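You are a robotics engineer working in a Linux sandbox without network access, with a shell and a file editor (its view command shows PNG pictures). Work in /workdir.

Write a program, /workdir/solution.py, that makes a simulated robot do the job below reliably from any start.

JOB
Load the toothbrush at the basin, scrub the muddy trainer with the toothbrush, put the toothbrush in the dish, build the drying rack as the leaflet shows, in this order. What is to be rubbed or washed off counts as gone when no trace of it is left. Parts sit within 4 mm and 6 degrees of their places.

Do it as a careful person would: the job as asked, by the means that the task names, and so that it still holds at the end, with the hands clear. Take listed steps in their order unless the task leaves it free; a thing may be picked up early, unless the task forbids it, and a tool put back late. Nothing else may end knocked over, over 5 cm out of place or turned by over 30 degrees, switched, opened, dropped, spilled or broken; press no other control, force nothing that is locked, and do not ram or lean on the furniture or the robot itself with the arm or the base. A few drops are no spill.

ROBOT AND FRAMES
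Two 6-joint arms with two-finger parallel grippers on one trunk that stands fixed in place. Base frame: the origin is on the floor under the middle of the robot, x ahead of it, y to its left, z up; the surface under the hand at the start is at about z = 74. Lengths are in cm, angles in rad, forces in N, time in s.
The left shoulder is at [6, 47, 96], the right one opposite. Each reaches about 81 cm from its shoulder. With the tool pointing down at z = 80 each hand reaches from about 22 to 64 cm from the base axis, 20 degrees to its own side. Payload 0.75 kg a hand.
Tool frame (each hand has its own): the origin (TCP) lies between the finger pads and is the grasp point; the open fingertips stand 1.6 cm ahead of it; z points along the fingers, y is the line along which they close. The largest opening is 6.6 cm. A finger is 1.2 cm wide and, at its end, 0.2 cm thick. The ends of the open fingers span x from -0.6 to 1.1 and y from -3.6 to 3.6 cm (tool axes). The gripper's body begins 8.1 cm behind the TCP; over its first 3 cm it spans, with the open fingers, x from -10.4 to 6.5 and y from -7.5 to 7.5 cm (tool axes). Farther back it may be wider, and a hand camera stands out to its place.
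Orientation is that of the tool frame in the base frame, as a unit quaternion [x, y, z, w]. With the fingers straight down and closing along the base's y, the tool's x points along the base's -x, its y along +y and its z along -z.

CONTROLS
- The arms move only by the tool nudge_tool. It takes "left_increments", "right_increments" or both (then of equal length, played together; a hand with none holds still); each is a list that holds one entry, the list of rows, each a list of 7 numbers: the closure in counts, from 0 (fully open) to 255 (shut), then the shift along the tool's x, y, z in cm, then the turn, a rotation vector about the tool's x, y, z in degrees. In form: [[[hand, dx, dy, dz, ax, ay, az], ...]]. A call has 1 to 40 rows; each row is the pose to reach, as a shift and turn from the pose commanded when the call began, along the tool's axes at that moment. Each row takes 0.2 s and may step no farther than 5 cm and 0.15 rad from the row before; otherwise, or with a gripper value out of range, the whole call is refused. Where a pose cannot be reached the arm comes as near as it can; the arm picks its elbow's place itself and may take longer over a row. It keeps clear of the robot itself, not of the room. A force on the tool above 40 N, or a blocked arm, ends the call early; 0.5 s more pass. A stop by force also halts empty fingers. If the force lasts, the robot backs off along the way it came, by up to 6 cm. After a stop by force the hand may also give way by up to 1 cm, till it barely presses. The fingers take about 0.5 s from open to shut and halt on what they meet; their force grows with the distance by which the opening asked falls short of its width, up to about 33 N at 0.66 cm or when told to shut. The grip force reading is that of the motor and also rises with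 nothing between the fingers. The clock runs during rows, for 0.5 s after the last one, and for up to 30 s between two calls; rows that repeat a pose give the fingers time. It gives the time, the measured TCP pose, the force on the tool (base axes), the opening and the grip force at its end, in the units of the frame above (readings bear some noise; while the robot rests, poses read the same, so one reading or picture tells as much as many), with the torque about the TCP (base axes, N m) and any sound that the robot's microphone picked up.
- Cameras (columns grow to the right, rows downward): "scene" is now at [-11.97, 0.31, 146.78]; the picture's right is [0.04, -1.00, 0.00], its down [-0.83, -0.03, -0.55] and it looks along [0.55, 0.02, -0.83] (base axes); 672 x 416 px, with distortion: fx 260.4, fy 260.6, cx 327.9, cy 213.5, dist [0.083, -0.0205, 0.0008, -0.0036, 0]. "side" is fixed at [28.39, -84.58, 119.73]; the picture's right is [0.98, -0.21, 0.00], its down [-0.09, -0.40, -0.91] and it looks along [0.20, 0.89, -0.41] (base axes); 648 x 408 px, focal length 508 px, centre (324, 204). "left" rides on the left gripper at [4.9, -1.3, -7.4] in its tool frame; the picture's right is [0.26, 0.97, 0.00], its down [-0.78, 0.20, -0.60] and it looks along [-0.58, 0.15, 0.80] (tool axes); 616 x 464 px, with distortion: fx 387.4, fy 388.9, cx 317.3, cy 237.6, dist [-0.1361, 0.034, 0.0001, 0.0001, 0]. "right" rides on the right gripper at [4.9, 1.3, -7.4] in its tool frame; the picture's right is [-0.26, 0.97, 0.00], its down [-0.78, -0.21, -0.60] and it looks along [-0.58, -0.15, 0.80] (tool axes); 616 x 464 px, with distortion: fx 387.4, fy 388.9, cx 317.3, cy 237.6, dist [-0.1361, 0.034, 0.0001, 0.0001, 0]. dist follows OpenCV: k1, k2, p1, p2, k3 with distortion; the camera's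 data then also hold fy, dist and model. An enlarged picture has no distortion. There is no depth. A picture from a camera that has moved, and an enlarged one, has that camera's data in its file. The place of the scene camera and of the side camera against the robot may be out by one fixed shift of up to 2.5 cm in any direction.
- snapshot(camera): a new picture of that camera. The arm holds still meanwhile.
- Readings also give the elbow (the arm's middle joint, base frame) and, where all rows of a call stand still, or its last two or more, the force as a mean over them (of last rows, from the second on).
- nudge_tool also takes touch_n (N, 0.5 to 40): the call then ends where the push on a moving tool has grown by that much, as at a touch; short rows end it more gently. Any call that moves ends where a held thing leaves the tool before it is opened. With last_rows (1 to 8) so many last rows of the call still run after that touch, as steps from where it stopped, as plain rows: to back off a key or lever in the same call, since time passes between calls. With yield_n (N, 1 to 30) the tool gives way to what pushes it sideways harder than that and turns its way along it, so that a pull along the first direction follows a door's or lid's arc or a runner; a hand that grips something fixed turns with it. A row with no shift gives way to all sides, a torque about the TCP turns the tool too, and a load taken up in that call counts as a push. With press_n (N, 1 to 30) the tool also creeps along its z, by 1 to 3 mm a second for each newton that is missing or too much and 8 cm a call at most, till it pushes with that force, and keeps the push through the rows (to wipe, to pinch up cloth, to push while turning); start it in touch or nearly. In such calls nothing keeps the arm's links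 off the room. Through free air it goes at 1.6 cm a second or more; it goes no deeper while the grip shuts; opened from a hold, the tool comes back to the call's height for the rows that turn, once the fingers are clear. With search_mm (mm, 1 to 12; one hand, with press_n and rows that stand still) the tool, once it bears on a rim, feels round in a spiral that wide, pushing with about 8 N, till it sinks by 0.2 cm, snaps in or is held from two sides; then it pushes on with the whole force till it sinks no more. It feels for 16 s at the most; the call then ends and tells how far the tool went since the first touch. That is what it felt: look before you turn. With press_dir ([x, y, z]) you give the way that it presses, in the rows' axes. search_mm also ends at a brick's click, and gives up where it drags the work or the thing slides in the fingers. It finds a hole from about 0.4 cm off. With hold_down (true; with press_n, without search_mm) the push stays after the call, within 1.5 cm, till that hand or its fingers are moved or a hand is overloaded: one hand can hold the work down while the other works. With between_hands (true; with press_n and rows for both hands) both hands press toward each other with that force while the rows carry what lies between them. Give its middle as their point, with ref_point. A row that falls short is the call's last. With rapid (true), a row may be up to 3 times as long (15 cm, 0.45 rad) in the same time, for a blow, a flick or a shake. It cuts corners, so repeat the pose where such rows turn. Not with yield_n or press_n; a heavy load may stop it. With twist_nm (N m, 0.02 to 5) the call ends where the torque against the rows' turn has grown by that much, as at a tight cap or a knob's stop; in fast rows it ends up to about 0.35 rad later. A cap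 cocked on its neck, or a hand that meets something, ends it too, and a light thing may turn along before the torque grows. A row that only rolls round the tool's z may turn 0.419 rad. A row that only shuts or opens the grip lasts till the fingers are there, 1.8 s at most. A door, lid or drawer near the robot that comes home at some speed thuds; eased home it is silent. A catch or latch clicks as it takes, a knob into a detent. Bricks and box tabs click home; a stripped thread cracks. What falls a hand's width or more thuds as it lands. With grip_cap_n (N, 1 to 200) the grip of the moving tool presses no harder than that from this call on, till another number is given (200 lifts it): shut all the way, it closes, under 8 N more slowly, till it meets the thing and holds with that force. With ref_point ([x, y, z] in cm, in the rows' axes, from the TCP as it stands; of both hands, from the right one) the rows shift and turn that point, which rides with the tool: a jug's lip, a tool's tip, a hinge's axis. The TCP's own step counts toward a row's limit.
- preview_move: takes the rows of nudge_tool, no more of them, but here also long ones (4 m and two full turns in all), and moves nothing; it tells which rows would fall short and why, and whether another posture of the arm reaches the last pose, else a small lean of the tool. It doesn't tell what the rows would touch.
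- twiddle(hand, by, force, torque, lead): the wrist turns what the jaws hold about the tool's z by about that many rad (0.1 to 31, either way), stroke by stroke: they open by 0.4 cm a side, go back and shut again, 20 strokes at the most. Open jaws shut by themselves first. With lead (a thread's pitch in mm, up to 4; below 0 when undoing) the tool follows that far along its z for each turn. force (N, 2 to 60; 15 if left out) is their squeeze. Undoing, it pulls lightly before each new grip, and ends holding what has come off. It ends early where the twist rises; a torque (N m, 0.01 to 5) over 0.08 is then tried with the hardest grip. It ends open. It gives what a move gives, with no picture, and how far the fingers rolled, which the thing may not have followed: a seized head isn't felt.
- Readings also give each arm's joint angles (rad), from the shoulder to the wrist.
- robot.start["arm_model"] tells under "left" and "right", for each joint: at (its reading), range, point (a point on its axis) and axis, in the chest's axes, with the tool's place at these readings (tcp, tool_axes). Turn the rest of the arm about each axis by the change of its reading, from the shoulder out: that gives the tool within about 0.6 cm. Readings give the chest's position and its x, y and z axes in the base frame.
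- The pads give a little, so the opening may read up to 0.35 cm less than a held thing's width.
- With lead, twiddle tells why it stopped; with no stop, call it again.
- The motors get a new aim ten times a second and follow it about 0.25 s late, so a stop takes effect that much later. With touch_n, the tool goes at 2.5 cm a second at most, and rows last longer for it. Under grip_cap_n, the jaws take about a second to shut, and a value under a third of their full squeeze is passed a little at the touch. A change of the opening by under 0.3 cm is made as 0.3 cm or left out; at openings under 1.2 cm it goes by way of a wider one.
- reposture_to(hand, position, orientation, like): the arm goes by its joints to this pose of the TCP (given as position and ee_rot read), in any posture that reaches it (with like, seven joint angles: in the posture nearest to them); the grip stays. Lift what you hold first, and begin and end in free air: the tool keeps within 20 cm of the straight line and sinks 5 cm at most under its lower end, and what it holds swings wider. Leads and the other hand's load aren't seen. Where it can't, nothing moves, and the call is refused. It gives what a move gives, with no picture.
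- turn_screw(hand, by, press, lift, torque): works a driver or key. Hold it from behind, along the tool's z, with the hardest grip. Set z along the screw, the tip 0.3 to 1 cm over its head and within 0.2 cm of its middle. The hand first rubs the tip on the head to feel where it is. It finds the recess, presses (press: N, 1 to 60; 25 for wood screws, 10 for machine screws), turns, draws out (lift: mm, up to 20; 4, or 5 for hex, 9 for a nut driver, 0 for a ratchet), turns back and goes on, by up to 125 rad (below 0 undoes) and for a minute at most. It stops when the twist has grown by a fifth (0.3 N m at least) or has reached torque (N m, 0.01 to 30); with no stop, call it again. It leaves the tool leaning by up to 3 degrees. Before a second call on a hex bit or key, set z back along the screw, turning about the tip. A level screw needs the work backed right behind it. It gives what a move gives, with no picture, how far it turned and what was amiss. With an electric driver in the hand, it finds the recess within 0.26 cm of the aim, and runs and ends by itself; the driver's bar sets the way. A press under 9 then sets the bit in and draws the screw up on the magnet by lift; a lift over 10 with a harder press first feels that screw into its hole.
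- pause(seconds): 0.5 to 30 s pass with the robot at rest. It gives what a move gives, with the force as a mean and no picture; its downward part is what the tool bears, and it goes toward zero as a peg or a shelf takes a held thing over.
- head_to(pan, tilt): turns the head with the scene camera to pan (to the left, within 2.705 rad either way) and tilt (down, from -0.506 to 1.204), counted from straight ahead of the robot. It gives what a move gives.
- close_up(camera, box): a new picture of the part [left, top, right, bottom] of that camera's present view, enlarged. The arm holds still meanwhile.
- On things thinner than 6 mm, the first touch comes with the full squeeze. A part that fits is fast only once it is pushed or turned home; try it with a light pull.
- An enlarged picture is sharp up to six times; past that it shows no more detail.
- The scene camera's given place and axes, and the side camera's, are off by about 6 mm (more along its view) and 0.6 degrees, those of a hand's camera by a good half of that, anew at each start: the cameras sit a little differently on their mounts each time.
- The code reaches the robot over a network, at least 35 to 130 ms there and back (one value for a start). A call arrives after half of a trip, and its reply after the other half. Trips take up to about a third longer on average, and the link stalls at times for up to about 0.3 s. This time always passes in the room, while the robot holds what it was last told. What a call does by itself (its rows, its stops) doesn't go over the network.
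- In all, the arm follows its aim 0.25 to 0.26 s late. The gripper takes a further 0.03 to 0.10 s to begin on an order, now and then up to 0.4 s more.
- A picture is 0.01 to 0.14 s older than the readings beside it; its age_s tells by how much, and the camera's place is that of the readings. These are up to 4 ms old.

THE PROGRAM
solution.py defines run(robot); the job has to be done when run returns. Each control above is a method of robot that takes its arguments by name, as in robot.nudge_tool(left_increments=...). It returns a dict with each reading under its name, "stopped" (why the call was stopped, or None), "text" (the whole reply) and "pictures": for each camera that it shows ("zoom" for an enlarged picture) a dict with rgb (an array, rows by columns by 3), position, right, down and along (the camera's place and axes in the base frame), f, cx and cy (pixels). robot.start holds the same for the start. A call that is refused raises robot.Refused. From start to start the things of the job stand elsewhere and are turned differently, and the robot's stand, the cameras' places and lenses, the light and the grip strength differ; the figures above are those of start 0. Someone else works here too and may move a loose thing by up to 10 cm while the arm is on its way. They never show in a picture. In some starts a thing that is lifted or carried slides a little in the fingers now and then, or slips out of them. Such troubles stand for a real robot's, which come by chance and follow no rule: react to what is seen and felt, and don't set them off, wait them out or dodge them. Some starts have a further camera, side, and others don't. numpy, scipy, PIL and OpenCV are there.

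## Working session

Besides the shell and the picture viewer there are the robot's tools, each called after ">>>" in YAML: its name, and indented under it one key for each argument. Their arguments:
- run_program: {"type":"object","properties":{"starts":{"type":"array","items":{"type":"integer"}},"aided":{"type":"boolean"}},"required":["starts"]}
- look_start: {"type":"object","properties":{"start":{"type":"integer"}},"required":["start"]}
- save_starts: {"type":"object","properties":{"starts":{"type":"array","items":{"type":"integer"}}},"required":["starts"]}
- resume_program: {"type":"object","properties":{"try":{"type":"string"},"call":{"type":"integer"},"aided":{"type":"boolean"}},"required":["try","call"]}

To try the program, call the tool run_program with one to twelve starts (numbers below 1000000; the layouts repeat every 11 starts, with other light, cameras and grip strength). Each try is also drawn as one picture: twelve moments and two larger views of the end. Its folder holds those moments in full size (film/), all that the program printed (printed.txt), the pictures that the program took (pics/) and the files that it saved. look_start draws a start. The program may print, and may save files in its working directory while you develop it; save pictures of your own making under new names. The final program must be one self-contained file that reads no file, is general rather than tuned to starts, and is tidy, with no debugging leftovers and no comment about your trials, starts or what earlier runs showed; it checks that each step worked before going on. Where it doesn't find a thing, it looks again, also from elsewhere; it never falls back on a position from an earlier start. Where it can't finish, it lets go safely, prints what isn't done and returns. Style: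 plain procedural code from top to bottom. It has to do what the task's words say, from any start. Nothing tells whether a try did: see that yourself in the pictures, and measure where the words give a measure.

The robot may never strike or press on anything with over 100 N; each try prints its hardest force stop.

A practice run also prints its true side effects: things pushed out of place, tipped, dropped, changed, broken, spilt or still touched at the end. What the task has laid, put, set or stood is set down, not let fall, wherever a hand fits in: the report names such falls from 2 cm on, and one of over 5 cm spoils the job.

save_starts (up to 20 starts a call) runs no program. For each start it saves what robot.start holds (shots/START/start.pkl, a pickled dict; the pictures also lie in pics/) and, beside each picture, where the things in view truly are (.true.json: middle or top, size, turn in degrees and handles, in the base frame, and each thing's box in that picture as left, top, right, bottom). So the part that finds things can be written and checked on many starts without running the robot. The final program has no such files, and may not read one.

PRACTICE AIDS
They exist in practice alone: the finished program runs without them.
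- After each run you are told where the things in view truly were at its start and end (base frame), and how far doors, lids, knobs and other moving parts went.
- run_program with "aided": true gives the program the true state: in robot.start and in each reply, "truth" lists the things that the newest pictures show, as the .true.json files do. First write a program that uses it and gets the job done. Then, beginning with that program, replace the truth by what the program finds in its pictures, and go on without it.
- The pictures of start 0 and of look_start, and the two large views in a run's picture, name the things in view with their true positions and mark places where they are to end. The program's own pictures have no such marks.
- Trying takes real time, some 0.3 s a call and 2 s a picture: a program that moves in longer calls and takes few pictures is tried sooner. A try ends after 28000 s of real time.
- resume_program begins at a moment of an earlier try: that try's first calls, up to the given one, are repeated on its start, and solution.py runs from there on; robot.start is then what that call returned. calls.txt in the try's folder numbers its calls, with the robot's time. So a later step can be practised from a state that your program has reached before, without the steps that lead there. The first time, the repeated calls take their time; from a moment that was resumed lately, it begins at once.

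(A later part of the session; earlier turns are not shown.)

```bash
cd /workdir/dev; ls; wc -l p?_*.py; cat build.sh res.sh n.sh; cat p1_geom.py p2_shapes.py
```

```text
an_move.py
armfit.py
armfit2.py
armfit3.py
ba1.py
ba2.py
build.sh
calls.py
cam.py
colstat.py
crops.py
crops2.py
d_aid.py
dv.py
dv2.py
ed.py
errs.pkl
fing.py
fric.py
kin.py
lay.py
leaf.py
leaf_rect.png
leafchk.py
mudmap.py
n.sh
p1_geom.py
p2_shapes.py
p3_see.py
p4_arm.py
p5_find.py
p6_plan.py
p7_ready.py
p8_grasp.py
p9_carry.py
pa_wash.py
pb_job.py
r1.py
r10.py
r11.py
r12.py
r13.py
r14.py
r15.py
r16.py
r17.py
r18.py
r19.py
r2.py
r20.py
r3.py
r4.py
r5.py
r6.py
r7.py
r8.py
r9.py
redump.py
replay.py
res.sh
rests.py
score.py
shapes_dev.py
sim.py
t_dev.py
t_hooks.py
t_look.py
t_move.py
t_plan.py
t_plan2.py
t_ready.py
t_spot.py
theta.pkl
v1.py
  132 p1_geom.py
  143 p2_shapes.py
  201 p3_see.py
  178 p4_arm.py
  306 p5_find.py
  154 p6_plan.py
   88 p7_ready.py
  147 p8_grasp.py
  268 p9_carry.py
  161 pa_wash.py
  144 pb_job.py
 1922 total
#!/bin/bash
# usage: build.sh [extra files]  -> /workdir/solution.py
cd /workdir/dev; cat $(ls p[0-9a-z]_*.py) "$@" > ../solution.py; python3 -m py_compile ../solution.py && wc -l ../solution.py
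#!/bin/bash
# res.sh run world [stop] [hook]   or res.sh  (no resume)
cd /workdir/dev
if [ -z "$1" ]; then R=None; else R="('$1', '$2')"; fi
sed -i "s/^RESUME = .*/RESUME = $R/; s/^STOP = .*/STOP = ${3:-None}/; s/^HOOK = .*/HOOK = '$4'/" t_dev.py
./build.sh d_aid.py t_dev.py t_hooks.py; [ -n "$1" ] && grep "saved $2 " ../runs/$1/notes.txt
#!/bin/bash
# notes of a run, shortened
cd /workdir/runs/$1*${2:+_start$2}; grep -v Warn printed.txt; cat notes.txt | sed 's/hand \[[^]]*\]//; s/  */ /g' | grep -v ' localise\| refit' | cut -c1-170
import contextlib
import itertools

import cv2
import numpy as np
from scipy import ndimage
from scipy.spatial import ConvexHull, cKDTree
from scipy.spatial.transform import Rotation

TABLE, WATER = 74.0, 3.0
DECK_X, DECK_Z = 17.7, 83.5
DEG = np.pi / 180
SIDE = {'left': -1.0, 'right': 1.0}


class Mishap(Exception):
    """One try at a step has failed."""


# ---------------------------------------------------------------- geometry

def turn(vector):
    return cv2.Rodrigues(np.array(vector, float))[0]


def turn_of(R):
    return Rotation.from_matrix(R).as_rotvec()


def rx(a):
    c, s = np.cos(a), np.sin(a)
    return np.array([[1, 0, 0], [0, c, -s], [0, s, c]])


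def ry(a):
    c, s = np.cos(a), np.sin(a)
    return np.array([[c, 0, s], [0, 1, 0], [-s, 0, c]])


def rz(a):
    c, s = np.cos(a), np.sin(a)
    return np.array([[c, -s, 0], [s, c, 0], [0, 0, 1]])


def pose(place=(0, 0, 0), R=np.eye(3)):
    T = np.eye(4)
    T[:3, :3], T[:3, 3] = R, place
    return T


def inverse(T):
    return pose(-T[:3, :3].T @ T[:3, 3], T[:3, :3].T)


def apply(T, points):
    return np.asarray(points, float) @ T[:3, :3].T + T[:3, 3]


def moved(T, step):
    """T shifted, and turned about its own origin, in base axes."""
    return pose(T[:3, 3] + step[:3], turn(step[3:]) @ T[:3, :3] if len(step) > 3 else T[:3, :3])


def gap(T, goal):
    """The step for which moved(T, step) is the goal."""
    return np.r_[goal[:3, 3] - T[:3, 3], turn_of(goal[:3, :3] @ T[:3, :3].T)]


def raised(T, height):
    return moved(T, [0, 0, height])


def heading(T):
    return np.arctan2(T[1, 0], T[0, 0])


def length(v):
    return float(np.linalg.norm(v))


def aim(yaw, pitch=0.0, lean=0.0):
    """Fingers down, then pitched ahead and leant to the left of the heading yaw; degrees."""
    return rz(yaw * DEG) @ ry(-pitch * DEG) @ rx(lean * DEG) @ np.diag([-1.0, 1.0, -1.0])


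# ---------------------------------------------------------------- the arm's joints

UPPER_ARM = np.array([5.955, 0.0, 30.0])
FOREARM, WRIST_TO_TCP = 30.0, 19.99
TOOL_AXES = np.array([[0, 0, 1.0], [0, 1, 0], [-1, 0, 0]])


def shoulder(hand):
    return np.array([6.0, -47.0 * SIDE[hand], 96.0])


def chain(hand, q):
    """The tool's pose, and each joint's place and axis, at the six joint angles q."""
    s = SIDE[hand]
    waist = rz(s * q[0])
    elbow = shoulder(hand) + waist @ ry(q[1]) @ UPPER_ARM
    fore = waist @ ry(q[1] + q[2] - np.pi / 2)
    wrist = elbow + fore[:, 0] * FOREARM
    rolled = fore @ rx(s * q[3])
    end = rolled @ ry(q[4]) @ rx(s * q[5])
    places = np.array([shoulder(hand), shoulder(hand), elbow, wrist, wrist, wrist])
    axes = np.array([s * waist[:, 2], waist[:, 1], waist[:, 1], s * fore[:, 0], rolled[:, 1], s * end[:, 0]])
    return pose(wrist + end[:, 0] * WRIST_TO_TCP, end @ TOOL_AXES), places, axes


def jacobian(hand, q):
    T, places, axes = chain(hand, q)
    return np.c_[np.cross(axes, T[:3, 3] - places), axes].T


def stretch(hand, T):
    """The distance from the shoulder to the wrist at this pose of the tool."""
    return length(T[:3, 3] - T[:3, 2] * WRIST_TO_TCP - shoulder(hand))


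def joints_for(hand, T):
    s, upper = SIDE[hand], length(UPPER_ARM)
    w = T[:3, 3] - T[:3, 2] * WRIST_TO_TCP - shoulder(hand)
    d = min(length(w), upper + FOREARM - 1e-6)
    bend = np.arctan2(UPPER_ARM[0], UPPER_ARM[2])
    waist = np.arctan2(w[1], w[0])
    lift = (np.pi / 2 - np.arctan2(w[2], np.hypot(w[0], w[1])) - bend
            - np.arccos(np.clip((upper ** 2 + d ** 2 - FOREARM ** 2) / (2 * upper * d), -1, 1)))
    elbow = np.pi + bend - np.arccos(np.clip((upper ** 2 + FOREARM ** 2 - d ** 2) / (2 * upper * FOREARM), -1, 1))
    M = (rz(waist) @ ry(lift + elbow - np.pi / 2)).T @ T[:3, :3] @ TOOL_AXES.T
    return np.array([s * waist, lift, elbow, s * np.arctan2(M[1, 0], -M[2, 0]),
                     np.arccos(np.clip(M[0, 0], -1, 1)), s * np.arctan2(M[0, 1], M[0, 2])])


# ---------------------------------------------------------------- the things' shapes

# A shape is a list of convex pieces (layer, tint, corner points), in cm in the thing's own frame.
# Higher layers are drawn over lower ones; a fraction of a layer counts as being a little nearer.
# A tint's row holds the colour mix that falls at its border and the least fall that counts.
TEAL, WOOD, CLOTH, RED, YELLOW, GREEN, SOLE, LIT, BLACK, GREY, PLAIN, HIDING = range(12)
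MASKING = (BLACK, HIDING)
UNTRACED = (GREY, PLAIN, HIDING)
TINTS = np.array([[-1, 1, 0, .015], [1, 0, -1, .02], [-1, 0, .4, .02], [1, -.5, -.5, .03], [.5, .5, -1, .03],
                  [0, 1, -1, .015], [0, 0, -1, .025], [.33, .33, .33, .008], [-.33, -.33, -.33, .025],
                  [0, 0, 0, 1], [0, 0, 0, 1], [0, 0, 0, 1]])

# The left trainer's upper, heel to toe: x, then seven y and seven z of each cross-section.
UPPER = np.array([
    [-12.61, -0.77, -0.88, 0.36, -0.05, -0.53, 1.07, 0.72, 3.22, 4.12, 5.4, 6.01, 5.55, 4.08, 3.2],
    [-12.04, -2.04, -1.96, -0.46, 0.05, 0.5, 2.12, 1.98, 3.16, 5.32, 8.26, 9.13, 8.35, 5.07, 3.1],
    [-11, -3.03, -2.99, -1.46, 0.04, 1.55, 3.02, 3.03, 3.13, 5.39, 8.87, 9.37, 8.79, 5.01, 3.13],
    [-9.5, -3.53, -3.56, -2.24, -0.01, 2.3, 3.57, 3.58, 3.11, 5.12, 8.28, 8.59, 8.18, 4.73, 3.14],
    [-7.5, -3.56, -3.61, -2.66, 0.03, 2.72, 3.61, 3.66, 3.1, 4.94, 7.81, 7.91, 7.66, 4.75, 3.1],
    [-5, -3.38, -3.47, -2.79, 0.09, 2.79, 3.56, 3.61, 2.89, 4.83, 7.91, 7.67, 7.89, 4.94, 2.89],
    [-2.5, -3.35, -3.43, -2.46, 0.19, 2.18, 3.57, 3.68, 2.65, 5.09, 8.37, 8.3, 8.87, 5.18, 2.68],
    [-0.5, -3.56, -3.59, -2.16, 0.25, 2.1, 3.83, 3.85, 2.51, 5.1, 7.83, 8.32, 8.26, 4.91, 2.46],
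    [2, -4.29, -4.19, -2.44, 0.22, 2.71, 4.29, 4.44, 2.31, 4.51, 6.52, 7.35, 6.29, 4.36, 2.22],
    [4.5, -4.54, -4.23, -2.65, 0.12, 3.48, 4.27, 4.49, 2.14, 3.84, 5.3, 6.07, 4.76, 3.56, 2.1],
    [7, -4.15, -3.85, -2.7, -0.05, 3.19, 3.71, 3.98, 2.12, 3.31, 4.45, 5, 3.72, 3.09, 2.12],
    [9, -3.73, -3.36, -2.48, -0.2, 2.57, 3.04, 3.36, 2.2, 3.1, 3.97, 4.33, 3.48, 2.96, 2.22],
    [10.6, -3.06, -2.72, -1.98, -0.31, 1.71, 2.24, 2.55, 2.52, 3.07, 3.66, 3.86, 3.51, 3.07, 2.52],
    [11.95, -1.91, -1.73, -1.27, -0.38, 0.55, 0.95, 1.31, 2.77, 2.99, 3.29, 3.45, 3.24, 3.02, 2.75],
    [12.33, -0.72, -0.96, -0.64, -0.43, -0.48, -0.24, 0.05, 2.95, 2.88, 2.78, 2.8, 2.74, 2.81, 2.91]])
# The left insole, heel to toe: x, inner edge, outer edge.
INSOLE = np.array([
    [-11.05, -10.7, -10, -9, -7.5, -5, -2.5, -0.5, 1.5, 3.5, 5.5, 7, 8.5, 10, 11.2, 12.8, 13.21],
    [-0.15, -1.27, -1.94, -2.35, -2.49, -2.45, -2.4, -2.53, -3.08, -3.66, -3.96, -3.94, -3.77, -3.45, -3.01, -1.83, -1],
    [0.12, 1.25, 1.99, 2.45, 2.61, 2.68, 2.84, 3.12, 3.49, 3.83, 3.92, 3.71, 3.38, 2.89, 2.32, 0.79, -0.24]]).T
# The toothbrush, tail to head, bristles down: x, half width, z of the middle, half height.
HANDLE = np.array([[-9.15, -8.7, -7.5, -4, -1, 1.5, 4, 5.5, 6.5, 7.8, 8.8, 9.15],
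                   [0.2, 0.64, 0.63, 0.55, 0.63, 0.36, 0.23, 0.38, 0.67, 0.63, 0.53, 0.22],
                   [0.5, 0.36, 0.38, 0.35, 0.32, 0.44, 0.48, 0.49, 0.48, 0.49, 0.45, 0.55],
                   [0.1, 0.5, 0.41, 0.43, 0.45, 0.32, 0.29, 0.31, 0.33, 0.29, 0.4, 0.09]]).T


def box(xs, ys, zs):
    return np.array([[x, y, z] for x in xs for y in ys for z in zs], float)


def ring(radius, count=16):
    a = np.arange(count) * 2 * np.pi / count
    return radius * np.c_[np.cos(a), np.sin(a)]


def rounded(half_x, half_y, radius, z):
    return np.array([[sx * (half_x - radius + radius * np.cos(a)), sy * (half_y - radius + radius * np.sin(a)), z]
                     for sx in (-1, 1) for sy in (-1, 1) for a in np.linspace(0, np.pi / 2, 4)])


def loft(sections, tint, layer=0):
    return [(layer, tint, np.r_[a, b]) for a, b in zip(sections, sections[1:])]


def tray_shape():
    shape = [(-4, GREY, np.r_[rounded(14.7, 14.7, 1.4, 0), rounded(15, 15, 1.6, 1.6)]),
             (-2, GREY, box((-12.5, 12.5), (-.2, .2), (.3, 1.6))), (-1, LIT, box((-12.46, 12.46), (-.19, .19), [1.92]))]
    shape += [(-3, LIT, box((x - .27, x + .27), (-11.15, 11.15), [.82])) for x in range(-12, 13, 2)]
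    for place in box((-6, 6), (-13.2, 13.2), [0]):
        shape.append((0.05, GREY, box((-1.1, 1.1), (-.95, .95), (.3, 2.8)) + place))
        for k in (-1, 1):
            shape += [(0, LIT, box((-1.03, 1.03), (k * .63, k * .94), [2.76]) + place),
                      (0, LIT, box((k * .73, k * 1.03), (-.94, .94), [2.76]) + place)]
    return shape


def frame_shape():
    shape, ys = [(0, TEAL, box((-5.5, 5.5), (-.42, .42), (z - .65, z + .65))) for z in (5.16, 12.16)], (-.52, .52)
    for x in (-6, 6):
        pieces = [box((-.66, .66), ys, zs) for zs in ((2.4, 7), (6.9, 14.3))] + [
            np.r_[box((-.4, .4), ys, [0]), box((-.66, .66), ys, (.3, 2.45))], box((-1.26, 1.26), ys, (14.21, 15.13))]
        pieces += [np.r_[box((k * .69, k * 1.26), ys, (15, 15.94)), box((k * .92, k * 1.26), ys, [16.39])]
                   for k in (-1, 1)]
        shape += [(0, TEAL, piece + (x, 0, 0)) for piece in pieces]
    return shape


def rail_shape():
    rod = loft([np.insert(ring(.58, 24), 1, y, 1) for y in np.linspace(-14, 14, 5)], WOOD)
    return rod + [(0, TEAL, box((-.82, .82), (k * 14.06, k * 15.1), (-.82, .82))) for k in (-1, 1)]


def insole_shape(side, ball=0.0, toe=0.0):
    """The insole, sloping down from its ball and from its toe on. A hanging forefoot is too limp to go by."""
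    sections = [box([x], (side * a, side * b), [.4 - ball * max(x - 1.5, 0) - toe * max(x - 7, 0)]) for x, a, b in INSOLE]
    return loft(sections[:9], SOLE, 0.5) + loft(sections[8:], HIDING if ball else SOLE, 0.5)


def trainer_shape(side):
    upper = [np.c_[np.full(7, row[0]), side * row[1:8], row[8:]] for row in UPPER]
    sole = [np.r_[box([row[0] * 1.03], [side * (row[1] - .35)], (0, row[8])),
                  box([row[0] * 1.03], [side * (row[7] + .35)], (0, row[14]))] for row in UPPER]
    return loft(upper, CLOTH) + loft(sole, PLAIN, -0.9) + [(0, PLAIN, box((-12.4, -11), (-.6, .6), (9, 10.6)))]


def brush_shape():
    handle = loft([np.c_[np.full(12, x), ring(1, 12) * (w, h) + (0, z)] for x, w, z, h in HANDLE], GREEN, 0.2)
    return handle + [(0.1, PLAIN, box((6.3, 8.8), (-.5, .5), (-.75, .2)))]


def brush_rest_shape():
    return [(-2, TEAL, box((-6.5, 6.5), (-1.5, 1.5), (0, .3)))] + [
        (-1, TEAL, box((x - .35, x + .35), (-1.3, 1.3), (.3, 2.1))) for x in (-5.9, 5.9)]


def insole_rest_shape():
    return [(-2, WOOD, box((-8.5, 8.5), (-.6, .6), (0, 1.2)))] + [
        (-1, WOOD, box((x - .6, x + .6), (-10, 10), (0, 1.6))) for x in (-8.35, 1.5, 8.35)]


def basin_shape():
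    rings = [np.c_[ring(r, 48), np.full(48, z)] for r, z in ((4.75, 0), (5.95, 1.3), (6.88, 3.3), (7.47, 6.01))]
    return [(0, RED, np.concatenate(rings))]


def dish_shape():
    return [(-1, YELLOW, np.r_[rounded(11.25, 4.02, 1.33, 1.44), rounded(11.03, 3.72, 1.33, 0)])]


def finger_shape(width, tint):
    shape = []
    for k in (-1, 1):
        y = k * (width / 2 + np.array([0, .17, .69, 3.17, 2.79, .8, 2.8]))
        shape.append((1, tint, np.r_[box((-.22, .78), y[:2], [1.6]), box([-2.73], y[2:4], [-5.5]),
                                     box([2.23], y[[2, 4]], [-5.5])]))
        root = np.r_[ring(.66) + (2.47, -5.61), [[2.9, -7], [0, -7]]]
        shape.append((2, HIDING, np.concatenate([np.insert(root, 1, v, 1) for v in y[5:]])))
    return shape


def hand_shape():
    """The gripper behind its fingers: slide, finger roots, motor, bracket and camera."""
    return [(2, HIDING, piece) for piece in (
        box((-3.2, 3.2), (-7.5, 7.5), (-10.8, -8.1)), box((-2.8, 2.8), (-6.5, 6.5), (-8.1, -5.5)),
        box((-3.8, 3.8), (-3.5, 3.5), (-23.5, -10.8)), box((-11, 0), (-2.5, 2.5), (-15, -9)),
        box((3, 6.6), (-2.4, 2.4), (-9.8, -6.8)))]
```

```bash
cd /workdir/dev; cat p3_see.py p4_arm.py
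```

```text
# ---------------------------------------------------------------- fitting shapes to pictures

def camera_pose(picture):
    u, _, vt = np.linalg.svd(np.array([picture['right'], picture['down'], picture['along']], float).T)
    return pose(picture['position'], u @ vt)


def white_of(rgb):
    """The colour of the bright, nearly colourless parts of a picture: mostly the table."""
    pixels = cv2.blur(rgb, (5, 5))[::4, ::4].reshape(-1, 3).astype(float) + 1
    pixels = pixels[pixels.min(1) > np.percentile(pixels.min(1), 80)]
    return np.median(pixels, axis=0)


def make_view(picture, body, mount, white=None):
    """A picture freed of distortion and colour cast; its camera lies at body['T'] @ mount."""
    rgb = picture['rgb']
    f, centre = np.array([picture['f'], picture.get('fy', picture['f'])]), np.array([picture['cx'], picture['cy']])
    image = rgb.astype(np.float32) / np.float32(white_of(rgb) if white is None else white)
    valid = np.ones(rgb.shape[:2], np.uint8)
    if 'dist' in picture:
        K = np.array([[f[0], 0, centre[0]], [0, f[1], centre[1]], [0, 0, 1]])
        margin = 24 if picture['dist'][0] < 0 else 0
        centre = centre + margin
        wide = np.array([[f[0], 0, centre[0]], [0, f[1], centre[1]], [0, 0, 1]])
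        size = (rgb.shape[1] + 2 * margin, rgb.shape[0] + 2 * margin)
        maps = cv2.initUndistortRectifyMap(K, np.array(picture['dist'], float), None, wide, size, cv2.CV_32FC1)
        image = cv2.remap(image, *maps, cv2.INTER_LINEAR, borderMode=cv2.BORDER_REPLICATE)
        valid = cv2.remap(valid, *maps, cv2.INTER_NEAREST)
    valid = cv2.erode(valid, np.ones((7, 7), np.uint8), borderValue=0) > 0
    return dict(image=cv2.GaussianBlur(image, (0, 0), 0.8), valid=valid, f=f, centre=centre, body=body, mount=mount)


def eye(view):
    return view['body']['T'] @ view['mount']


def project(view, points):
    local = apply(inverse(eye(view)), points)
    return local[..., :2] / np.maximum(local[..., 2:], 1e-3) * view['f'] + view['centre']


def rays(view, pixels):
    flat = (np.reshape(pixels, (-1, 2)) - view['centre']) / view['f']
    return np.c_[flat, np.ones(len(flat))] @ eye(view)[:3, :3].T


def on_level(view, pixels, z):
    origin, way = eye(view)[:3, 3], rays(view, pixels)
    return origin + way * ((z - origin[2]) / np.minimum(way[:, 2:], -1e-3))


def sample(image, pixels, outside=0):
    pixels = np.float32(pixels)
    index = np.rint(pixels).astype(int)
    inside = (index >= 0).all(-1) & (index[..., 0] < image.shape[1]) & (index[..., 1] < image.shape[0])
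    index[~inside] = 0
    return np.where(inside, image[index[..., 1], index[..., 0]], outside)


def paint(view, things):
    """Draws the things far to near. Gives each pixel's thing and tint, and the outlines of the convex pieces."""
    height, width = view['valid'].shape
    to_camera = inverse(eye(view))
    pieces = []
    for number, thing in enumerate(things):
        T = to_camera @ thing['T']
        for layer, tint, own in thing['shape']:
            local = apply(T, own)
            near = local[:, 2] < 1.0
            if near.all():
                continue
            if near.any():
                a, b = np.repeat(local[~near], near.sum(), 0), np.tile(local[near], ((~near).sum(), 1))
                local = np.r_[local[~near], a + (b - a) * (a[:, 2:] - 1.0) / (a[:, 2:] - b[:, 2:])]
            pixels = local[:, :2] / local[:, 2:] * view['f'] + view['centre']
            if (pixels.max(0) < 0).any() or (pixels.min(0) > (width, height)).any():
                continue
            hull = cv2.convexHull(np.float32(pixels), returnPoints=False)[:, 0]
            pieces.append((int(layer), 8 * layer - length(local.mean(0)), number, tint, pixels[hull], local[hull]))
    pieces.sort(key=lambda piece: piece[:2])
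    labels = np.full((height, width), -1, np.int32)
    for _, _, number, tint, pixels, _ in pieces:
        cv2.fillConvexPoly(labels, np.int32(np.rint(pixels * 16)), number * len(TINTS) + tint, shift=4)
    return labels, [piece[2:] for piece in pieces]


def outline(view, things, spacing=6.0):
    """Points along the visible borders of the things. Near ones have a stride of more than a pixel."""
    labels, pieces = paint(view, things)
    pieces = [piece for piece in pieces if piece[1] not in UNTRACED]
    if not pieces:
        return None
    number, tint = (np.concatenate([np.full(len(piece[2]), piece[k]) for piece in pieces]) for k in (0, 1))
    a, A = (np.concatenate([piece[k] for piece in pieces]) for k in (2, 3))
    b, B = (np.concatenate([np.roll(piece[k], -1, 0) for piece in pieces]) for k in (2, 3))
    size = np.linalg.norm(b - a, axis=1) + 1e-9
    count = np.clip(np.ceil(size / spacing), 1, 600).astype(int)
    edge = np.repeat(np.arange(len(a)), count)
    s = ((np.arange(len(edge)) - np.repeat(np.cumsum(count) - count, count) + 0.5) / count[edge])[:, None]
    pixel = a[edge] + (b - a)[edge] * s
    normal = ((b - a) / size[:, None])[edge] @ np.array([[0, -1.0], [1, 0]])
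    t = s * A[edge, 2:] / (s * A[edge, 2:] + (1 - s) * B[edge, 2:])
    place = apply(eye(view), A[edge] + (B - A)[edge] * t)
    number, tint = number[edge], tint[edge]
    keep = sample(view['valid'], pixel, False) & (sample(labels, pixel - normal, -1) == number * len(TINTS) + tint)
    for reach in (2.0, 3.5):
        beyond = sample(labels, pixel + reach * normal, -1)
        keep &= (beyond < 0) | ((beyond % len(TINTS) != tint) & ~np.isin(beyond % len(TINTS), MASKING))
    depth = (A[edge] + (B - A)[edge] * t)[:, 2]
    keep &= (tint != CLOTH) | (depth > 13)
    mix = np.where((tint == GREEN) & (beyond >= 0) & (beyond % len(TINTS) == YELLOW), TEAL, tint)
    own = np.empty_like(place)
    for k, thing in enumerate(things):
        own[number == k] = apply(inverse(thing['T']), place[number == k])
    points = dict(number=number, tint=tint, mix=mix, own=own, pixel=pixel, normal=normal,
                  weight=np.minimum(size / count, spacing)[edge],
                  stride=np.maximum(view['f'][0] / depth / 18, 1))
    return {key: value[keep] for key, value in points.items()} if keep.any() else None


def find_borders(view, points, span):
    """How many strides along each normal the picture has the border of that tint, and whether it has one."""
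    steps = np.arange(-span - 1.0, span + 1.01, 0.5)
    where = np.float32(points['pixel'][:, None] + np.outer(points['stride'], steps)[..., None] * points['normal'][:, None])
    colours = cv2.remap(view['image'], where[..., 0], where[..., 1], cv2.INTER_LINEAR, borderMode=cv2.BORDER_REPLICATE)
    profile = np.einsum('nsc,nc->ns', colours, TINTS[points['mix'], :3])
    fall = (profile[:, :-2] - profile[:, 2:]) / TINTS[points['mix'], 3:]
    steps = steps[1:-1]
    peak = (fall[:, 1:-1] >= fall[:, :-2]) & (fall[:, 1:-1] > fall[:, 2:]) & (fall[:, 1:-1] > 1)
    merit = peak * np.minimum(fall[:, 1:-1], 6) * np.exp(-0.5 * (steps[1:-1] / (0.7 * span)) ** 2)
    best, rows = merit.argmax(1) + 1, np.arange(len(fall))
    before, top, after = fall[rows, best - 1], fall[rows, best], fall[rows, best + 1]
    shift = 0.25 * (before - after) / np.minimum(before - 2 * top + after, -1e-6)
    return steps[best] + np.clip(shift, -0.5, 0.5), merit.max(1) > 0


def fit(views, things, free, spans=(12, 8, 5, 3, 3), only=None):
    """Moves the free bodies, each given with the spread or covariance of its pose, till the outlines fit the pictures.

    Gives, for each thing, the length of outline in view (pixels) and the share of it that fits, and the covariance.
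    """
    bodies = [body for body, _ in free]
    start = [body['T'].copy() for body in bodies]
    prior = np.zeros((6 * len(free),) * 2)
    for k, (_, spread) in enumerate(free):
        cover = np.diag(spread ** 2) if spread.ndim == 1 else spread
        prior[6 * k:6 * k + 6, 6 * k:6 * k + 6] = np.linalg.inv(cover + 1e-10 * np.eye(6))
    slot = {id(body): 6 * k for k, body in enumerate(bodies)}
    used = np.array([only is None or any(thing is one for one in only) for thing in things])
    normal_matrix = prior
    for span in spans:
        seen, good, terms = np.zeros((len(things), len(TINTS))), np.zeros((len(things), len(TINTS))), []
        for view in views:
            points = outline(view, things)
            if points is None:
                continue
            offset, found = find_borders(view, points, span)
            np.add.at(seen, (points['number'], points['tint']), points['weight'])
            np.add.at(good, (points['number'], points['tint']), points['weight'] * (found & (np.abs(offset) < 1.8)))
            found &= used[points['number']]
            points = {key: value[found] for key, value in points.items()}
            terms.append((view, points, points['pixel'] + (offset[found] * points['stride'])[:, None] * points['normal']))
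        for _ in range(3 if free else 0):
            normal_matrix = prior
            pull = prior @ np.concatenate([gap(body['T'], T) for body, T in zip(bodies, start)])
            for view, points, target in terms:
                miss, rows, depth = border_terms(view, things, points, target, slot)
                noise = np.hypot(0.6, np.where(points['tint'] == CLOTH, 0.08, 0.02) * view['f'][0] / depth)
                doubtful = miss / np.maximum(0.3 * span * points['stride'], noise)
                trust = points['weight'] / 40 / noise ** 2 / (1 + doubtful ** 2) ** (1 if span > 9 else 2)
                normal_matrix = normal_matrix + (rows.T * trust) @ rows
                pull = pull + rows.T @ (trust * miss)
            step = np.linalg.solve(normal_matrix, pull)
            for k, body in enumerate(bodies):
                body['T'] = moved(body['T'], step[6 * k:6 * k + 6])
    share = np.minimum(good.sum(1) / (seen.sum(1) + 1), ((good + 20) / (seen + 20)).min(1) + 0.15)
    return dict(seen=seen.sum(1), share=share, cover=np.linalg.inv(normal_matrix) if free else None)


def border_terms(view, things, points, target, slot):
    """Each border point's miss in pixels, and how the bodies' steps change it."""
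    poses = np.array([thing['T'] for thing in things])[points['number']]
    place = np.einsum('nij,nj->ni', poses[:, :3, :3], points['own']) + poses[:, :3, 3]
    camera = eye(view)
    local = apply(inverse(camera), place)
    flat, depth = local[:, :2] / local[:, 2:], local[:, 2]
    miss = ((target - flat * view['f'] - view['centre']) * points['normal']).sum(1)
    scaled = points['normal'] * view['f'] / depth[:, None]
    way = np.c_[scaled, -(scaled * flat).sum(1)] @ camera[:3, :3].T
    rows = np.zeros((len(place), 6 * len(slot)))
    for k, thing in enumerate(things):
        if id(thing) in slot:
            mine, at = points['number'] == k, slot[id(thing)]
            rows[mine, at:at + 6] += np.c_[way[mine], np.cross(place[mine] - thing['T'][:3, 3], way[mine])]
    if id(view['body']) in slot:
        at = slot[id(view['body'])]
        rows[:, at:at + 6] -= np.c_[way, np.cross(place - view['body']['T'][:3, 3], way)]
    return miss, rows, depth


# ---------------------------------------------------------------- the arms

LOWEST = np.array([-2.95, -1.7, 0.2, -2.95, 0.2, -2.95])
HIGHEST = np.array([2.95, 1.15, 2.95, 2.95, 2.1, 2.95])
MOST_STRETCH, MOST_JUMP = 59.3, 0.8
FRICTION = np.array([0.14, 1.1, 0.4, 0.16, 0.25, 0.18]) * DEG
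LEAST_MOVE = np.array([0.04, 0.04, 0.05, 0.1, 0.1, 0.15]) * DEG
# How far the six joint readings, the shoulder's place and its tilt may be out.
ERROR_SPREAD = np.r_[[3 * DEG] * 6, [1.5] * 3, [0.5 * DEG] * 2]
OPEN = 6.6


def read_tool(reply, hand):
    return pose(reply[hand + '_position'], Rotation.from_quat(reply[hand + '_ee_rot']).as_matrix())


def new_arm(hand, start):
    mount = inverse(read_tool(start, hand)) @ camera_pose(start['pictures'][hand])
    return dict(hand=hand, errors=np.zeros(11), cover=np.diag(ERROR_SPREAD ** 2), looks=[], mount=mount,
                edges=np.array([-FRICTION, FRICTION]), opening=OPEN, held=None, parked=False)


def take_readings(world, reply):
    """Keeps each arm's joint angles, sharpened by the finer reading of the tool's pose, and its jaws' width."""
    weights = 1 / np.r_[[0.015] * 3, [0.0008] * 3]
    for hand, arm in world['arms'].items():
        q = np.delete(reply[hand + '_joint angles'], 2)
        A = jacobian(hand, q) * weights[:, None]
        miss = gap(chain(hand, q)[0], read_tool(reply, hand)) * weights
        arm['q'] = q + np.linalg.solve(A.T @ A + np.eye(6) / 0.0007 ** 2, A.T @ miss)
        arm['width'] = reply[hand + '_gripper_width']
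        if arm['held']:
            arm['held']['T'] = tool(arm) @ inverse(arm['grasp'])
    return reply


def footing(arm):
    errors, centre = arm['errors'], shoulder(arm['hand'])
    return pose(centre + errors[6:9], turn([errors[9], errors[10], 0])) @ pose(-centre)


def tool(arm, q=None):
    """Where the tool truly is at these joint readings."""
    return footing(arm) @ chain(arm['hand'], (arm['q'] if q is None else q) + arm['errors'][:6])[0]


def joints_to(arm, T):
    """The joint readings at which the tool truly is at T, or as near as it gets."""
    return joints_for(arm['hand'], inverse(footing(arm)) @ T) - arm['errors'][:6]


def ease(arm, T):
    """How well the arm reaches T: under 0 not at all, 1 with room to spare."""
    q = joints_to(arm, T)
    as_read = length(UPPER_ARM + ry(q[2] - np.pi / 2)[:, 0] * FOREARM)
    reach = max(as_read, stretch(arm['hand'], inverse(footing(arm)) @ T))
    return min((MOST_STRETCH - reach) / 4, (q - LOWEST).min() / 0.3, (HIGHEST - q).min() / 0.3, 1.0)


def error_terms(arm, q):
    """How the tool's pose changes with each of the arm's errors."""
    J = jacobian(arm['hand'], q + arm['errors'][:6])
    lever = tool(arm, q)[:3, 3] - shoulder(arm['hand'])
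    return np.c_[J, np.eye(6)[:, :3], np.r_[np.cross(np.eye(3)[:2], lever).T, np.eye(3)[:, :2]]]


def calibrate(arm):
    """Fits the arm's errors to all that its camera has seen, the latest look counting most."""
    for _ in range(4):
        normal_matrix, pull = np.diag(ERROR_SPREAD ** -2.0), -arm['errors'] / ERROR_SPREAD ** 2
        for age, look in enumerate(arm['looks'][::-1]):
            slack = np.r_[[0.07] * 3, [0.15 * DEG] * 3] * (1 + age / 10 if age else 0.2)
            trust = np.linalg.inv(look['cover'] + np.diag(slack ** 2))
            miss, A = gap(tool(arm, look['q']), look['T']), error_terms(arm, look['q'])
            trust /= np.sqrt(1 + miss @ trust @ miss / 30)
            normal_matrix, pull = normal_matrix + A.T @ trust @ A, pull + A.T @ trust @ miss
        arm['errors'] = arm['errors'] + np.linalg.solve(normal_matrix, pull)
    arm['cover'] = np.linalg.inv(normal_matrix)


def doubt(arm, q):
    """The spread of the tool's true pose at these readings."""
    A = error_terms(arm, q)
    return np.sqrt(np.diag(A @ arm['cover'] @ A.T))


def sag(q):
    """How far the arm's own weight holds each joint from its order."""
    fore = q[1] + q[2] - np.pi / 2
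    out = np.cos(q[4]) * np.cos(fore) - np.sin(q[4]) * np.cos(q[3]) * np.sin(fore)
    down = np.sin(q[4]) * np.cos(fore) + np.cos(q[4]) * np.cos(q[3]) * np.sin(fore)
    return -DEG * np.array([0, 1.2 * np.sin(q[1] + 0.2) + 0.68 * np.cos(fore) + 0.33 * out, 0.37 * np.cos(fore), 0,
                            0.3 * (np.cos(q[4]) * np.cos(q[3]) * np.cos(fore) - np.sin(q[4]) * np.sin(fore)), 0])


def closure(opening):
    return float(np.interp(opening, [0, 2.51, 4.48, OPEN], [255, 160, 80, 0]))


def release(arm):
    """Notes that the thing has left the hand. It is looked for first at the nearer end of its way."""
    thing, arm['held'] = arm['held'], None
    T = min(arm['source'], arm['target'], key=lambda end: length(gap(thing['T'], end)[:3]))
    thing.update(thing['resting'], T=T, lost=True)
    return thing


def swing_to(world, arm, q):
    """Goes by the joints through free air; after it the arm's order is known."""
    T = chain(arm['hand'], q)[0]
    take_readings(world, world['robot'].reposture_to(
        hand=arm['hand'], position=T[:3, 3].tolist(), orientation=Rotation.from_matrix(T[:3, :3]).as_quat().tolist(),
        like=np.insert(q, 2, 0).tolist()))
    arm['order'] = q


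def send(world, arm, orders, **options):
    """Plays joint orders as rows."""
    hand, poses = arm['hand'], [chain(arm['hand'], arm['order'])[0]]
    steps = [arm['order']]
    for order in orders:
        step = gap(poses[-1], chain(hand, order)[0])
        count = int(max(length(step[:3]) / 4.2, length(step[3:]) / 0.13)) + 1
        for q in np.linspace(steps[-1], order, count + 1)[1:]:
            steps.append(q)
            poses.append(chain(hand, q)[0])
    arm['parked'] = False
    for first in range(0, len(poses) - 1, 40):
        local = [inverse(poses[first]) @ T for T in poses[first + 1:first + 41]]
        rows = [[closure(arm['opening']), *T[:3, 3].tolist(), *(turn_of(T[:3, :3]) / DEG).tolist()] for T in local]
        reply = take_readings(world, world['robot'].nudge_tool(**{hand + '_increments': [rows]}, **options))
        arm['order'] = arm['q'] + sag(arm['q']) if reply['stopped'] else steps[first + len(rows)]
        if arm['held'] and arm['width'] < 0.4 * arm['held_width']:
            raise Mishap('the %s has slipped out of the fingers' % release(arm)['name'])
        if reply['stopped']:
            raise Mishap('the %s arm was stopped: %s' % (hand, reply['stopped']))


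def follow(world, arm, path, pace=2.5, learn=True):
    """Leads the arm along a list of joint readings, at so many cm a row, against its weight and friction."""
    start = arm['q']
    path = np.array([start, *path])
    if np.abs(np.diff(path, axis=0)).max() > MOST_JUMP:
        raise Mishap("the %s arm's joints don't allow that way" % arm['hand'])
    poses = [chain(arm['hand'], q)[0] for q in path]
    steps = np.array([gap(a, b) for a, b in zip(poses, poses[1:])])
    rows = np.max([np.linalg.norm(steps[:, :3], axis=1) / pace, np.linalg.norm(steps[:, 3:], axis=1) / pace * 20,
                   np.abs(np.diff(path, axis=0)).max(1) / pace * 20], axis=0)
    along = np.r_[0, np.cumsum(rows + 1e-9)]
    count = int(along[-1] + 2 * min(along[-1], 1.5)) + 1
    ramp = np.minimum(np.minimum(np.arange(count) + 1, np.arange(count, 0, -1) - 0.5), 3)
    goals = np.array([np.interp(np.cumsum(ramp) / ramp.sum() * along[-1], along, joint) for joint in path.T]).T
    lag, turning, way, orders = arm['order'] - start - sag(start), start.copy(), np.zeros(6), []
    for q in goals:
        moving = np.abs(q - turning) > LEAST_MOVE
        way = np.where(moving, np.sign(q - turning), way)
        turning = np.where(moving, q, turning)
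        lag = np.where(way > 0, arm['edges'][1], np.where(way < 0, arm['edges'][0], lag))
        orders.append(q + sag(q) + lag)
    send(world, arm, orders)
    if learn:
        change = np.clip(path[-1] - arm['q'], -0.6 * DEG, 0.6 * DEG) * np.abs(way)
        arm['edges'] += change * np.where([way < 0, way > 0], 0.5, 0.2) + 0.04 * ([-FRICTION, FRICTION] - arm['edges'])


def line(arm, goal, start=None):
    """The joint readings along the straight way to the goal."""
    start = tool(arm) if start is None else start
    step = gap(start, goal)
    count = int(max(length(step[:3]), length(step[3:]) * 20)) + 1
    return [joints_to(arm, moved(start, step * k / count)) for k in range(1, count + 1)]


def set_jaws(world, arm, opening, **options):
    arm['opening'] = opening
    send(world, arm, [arm['order']] * 2, **options)
```

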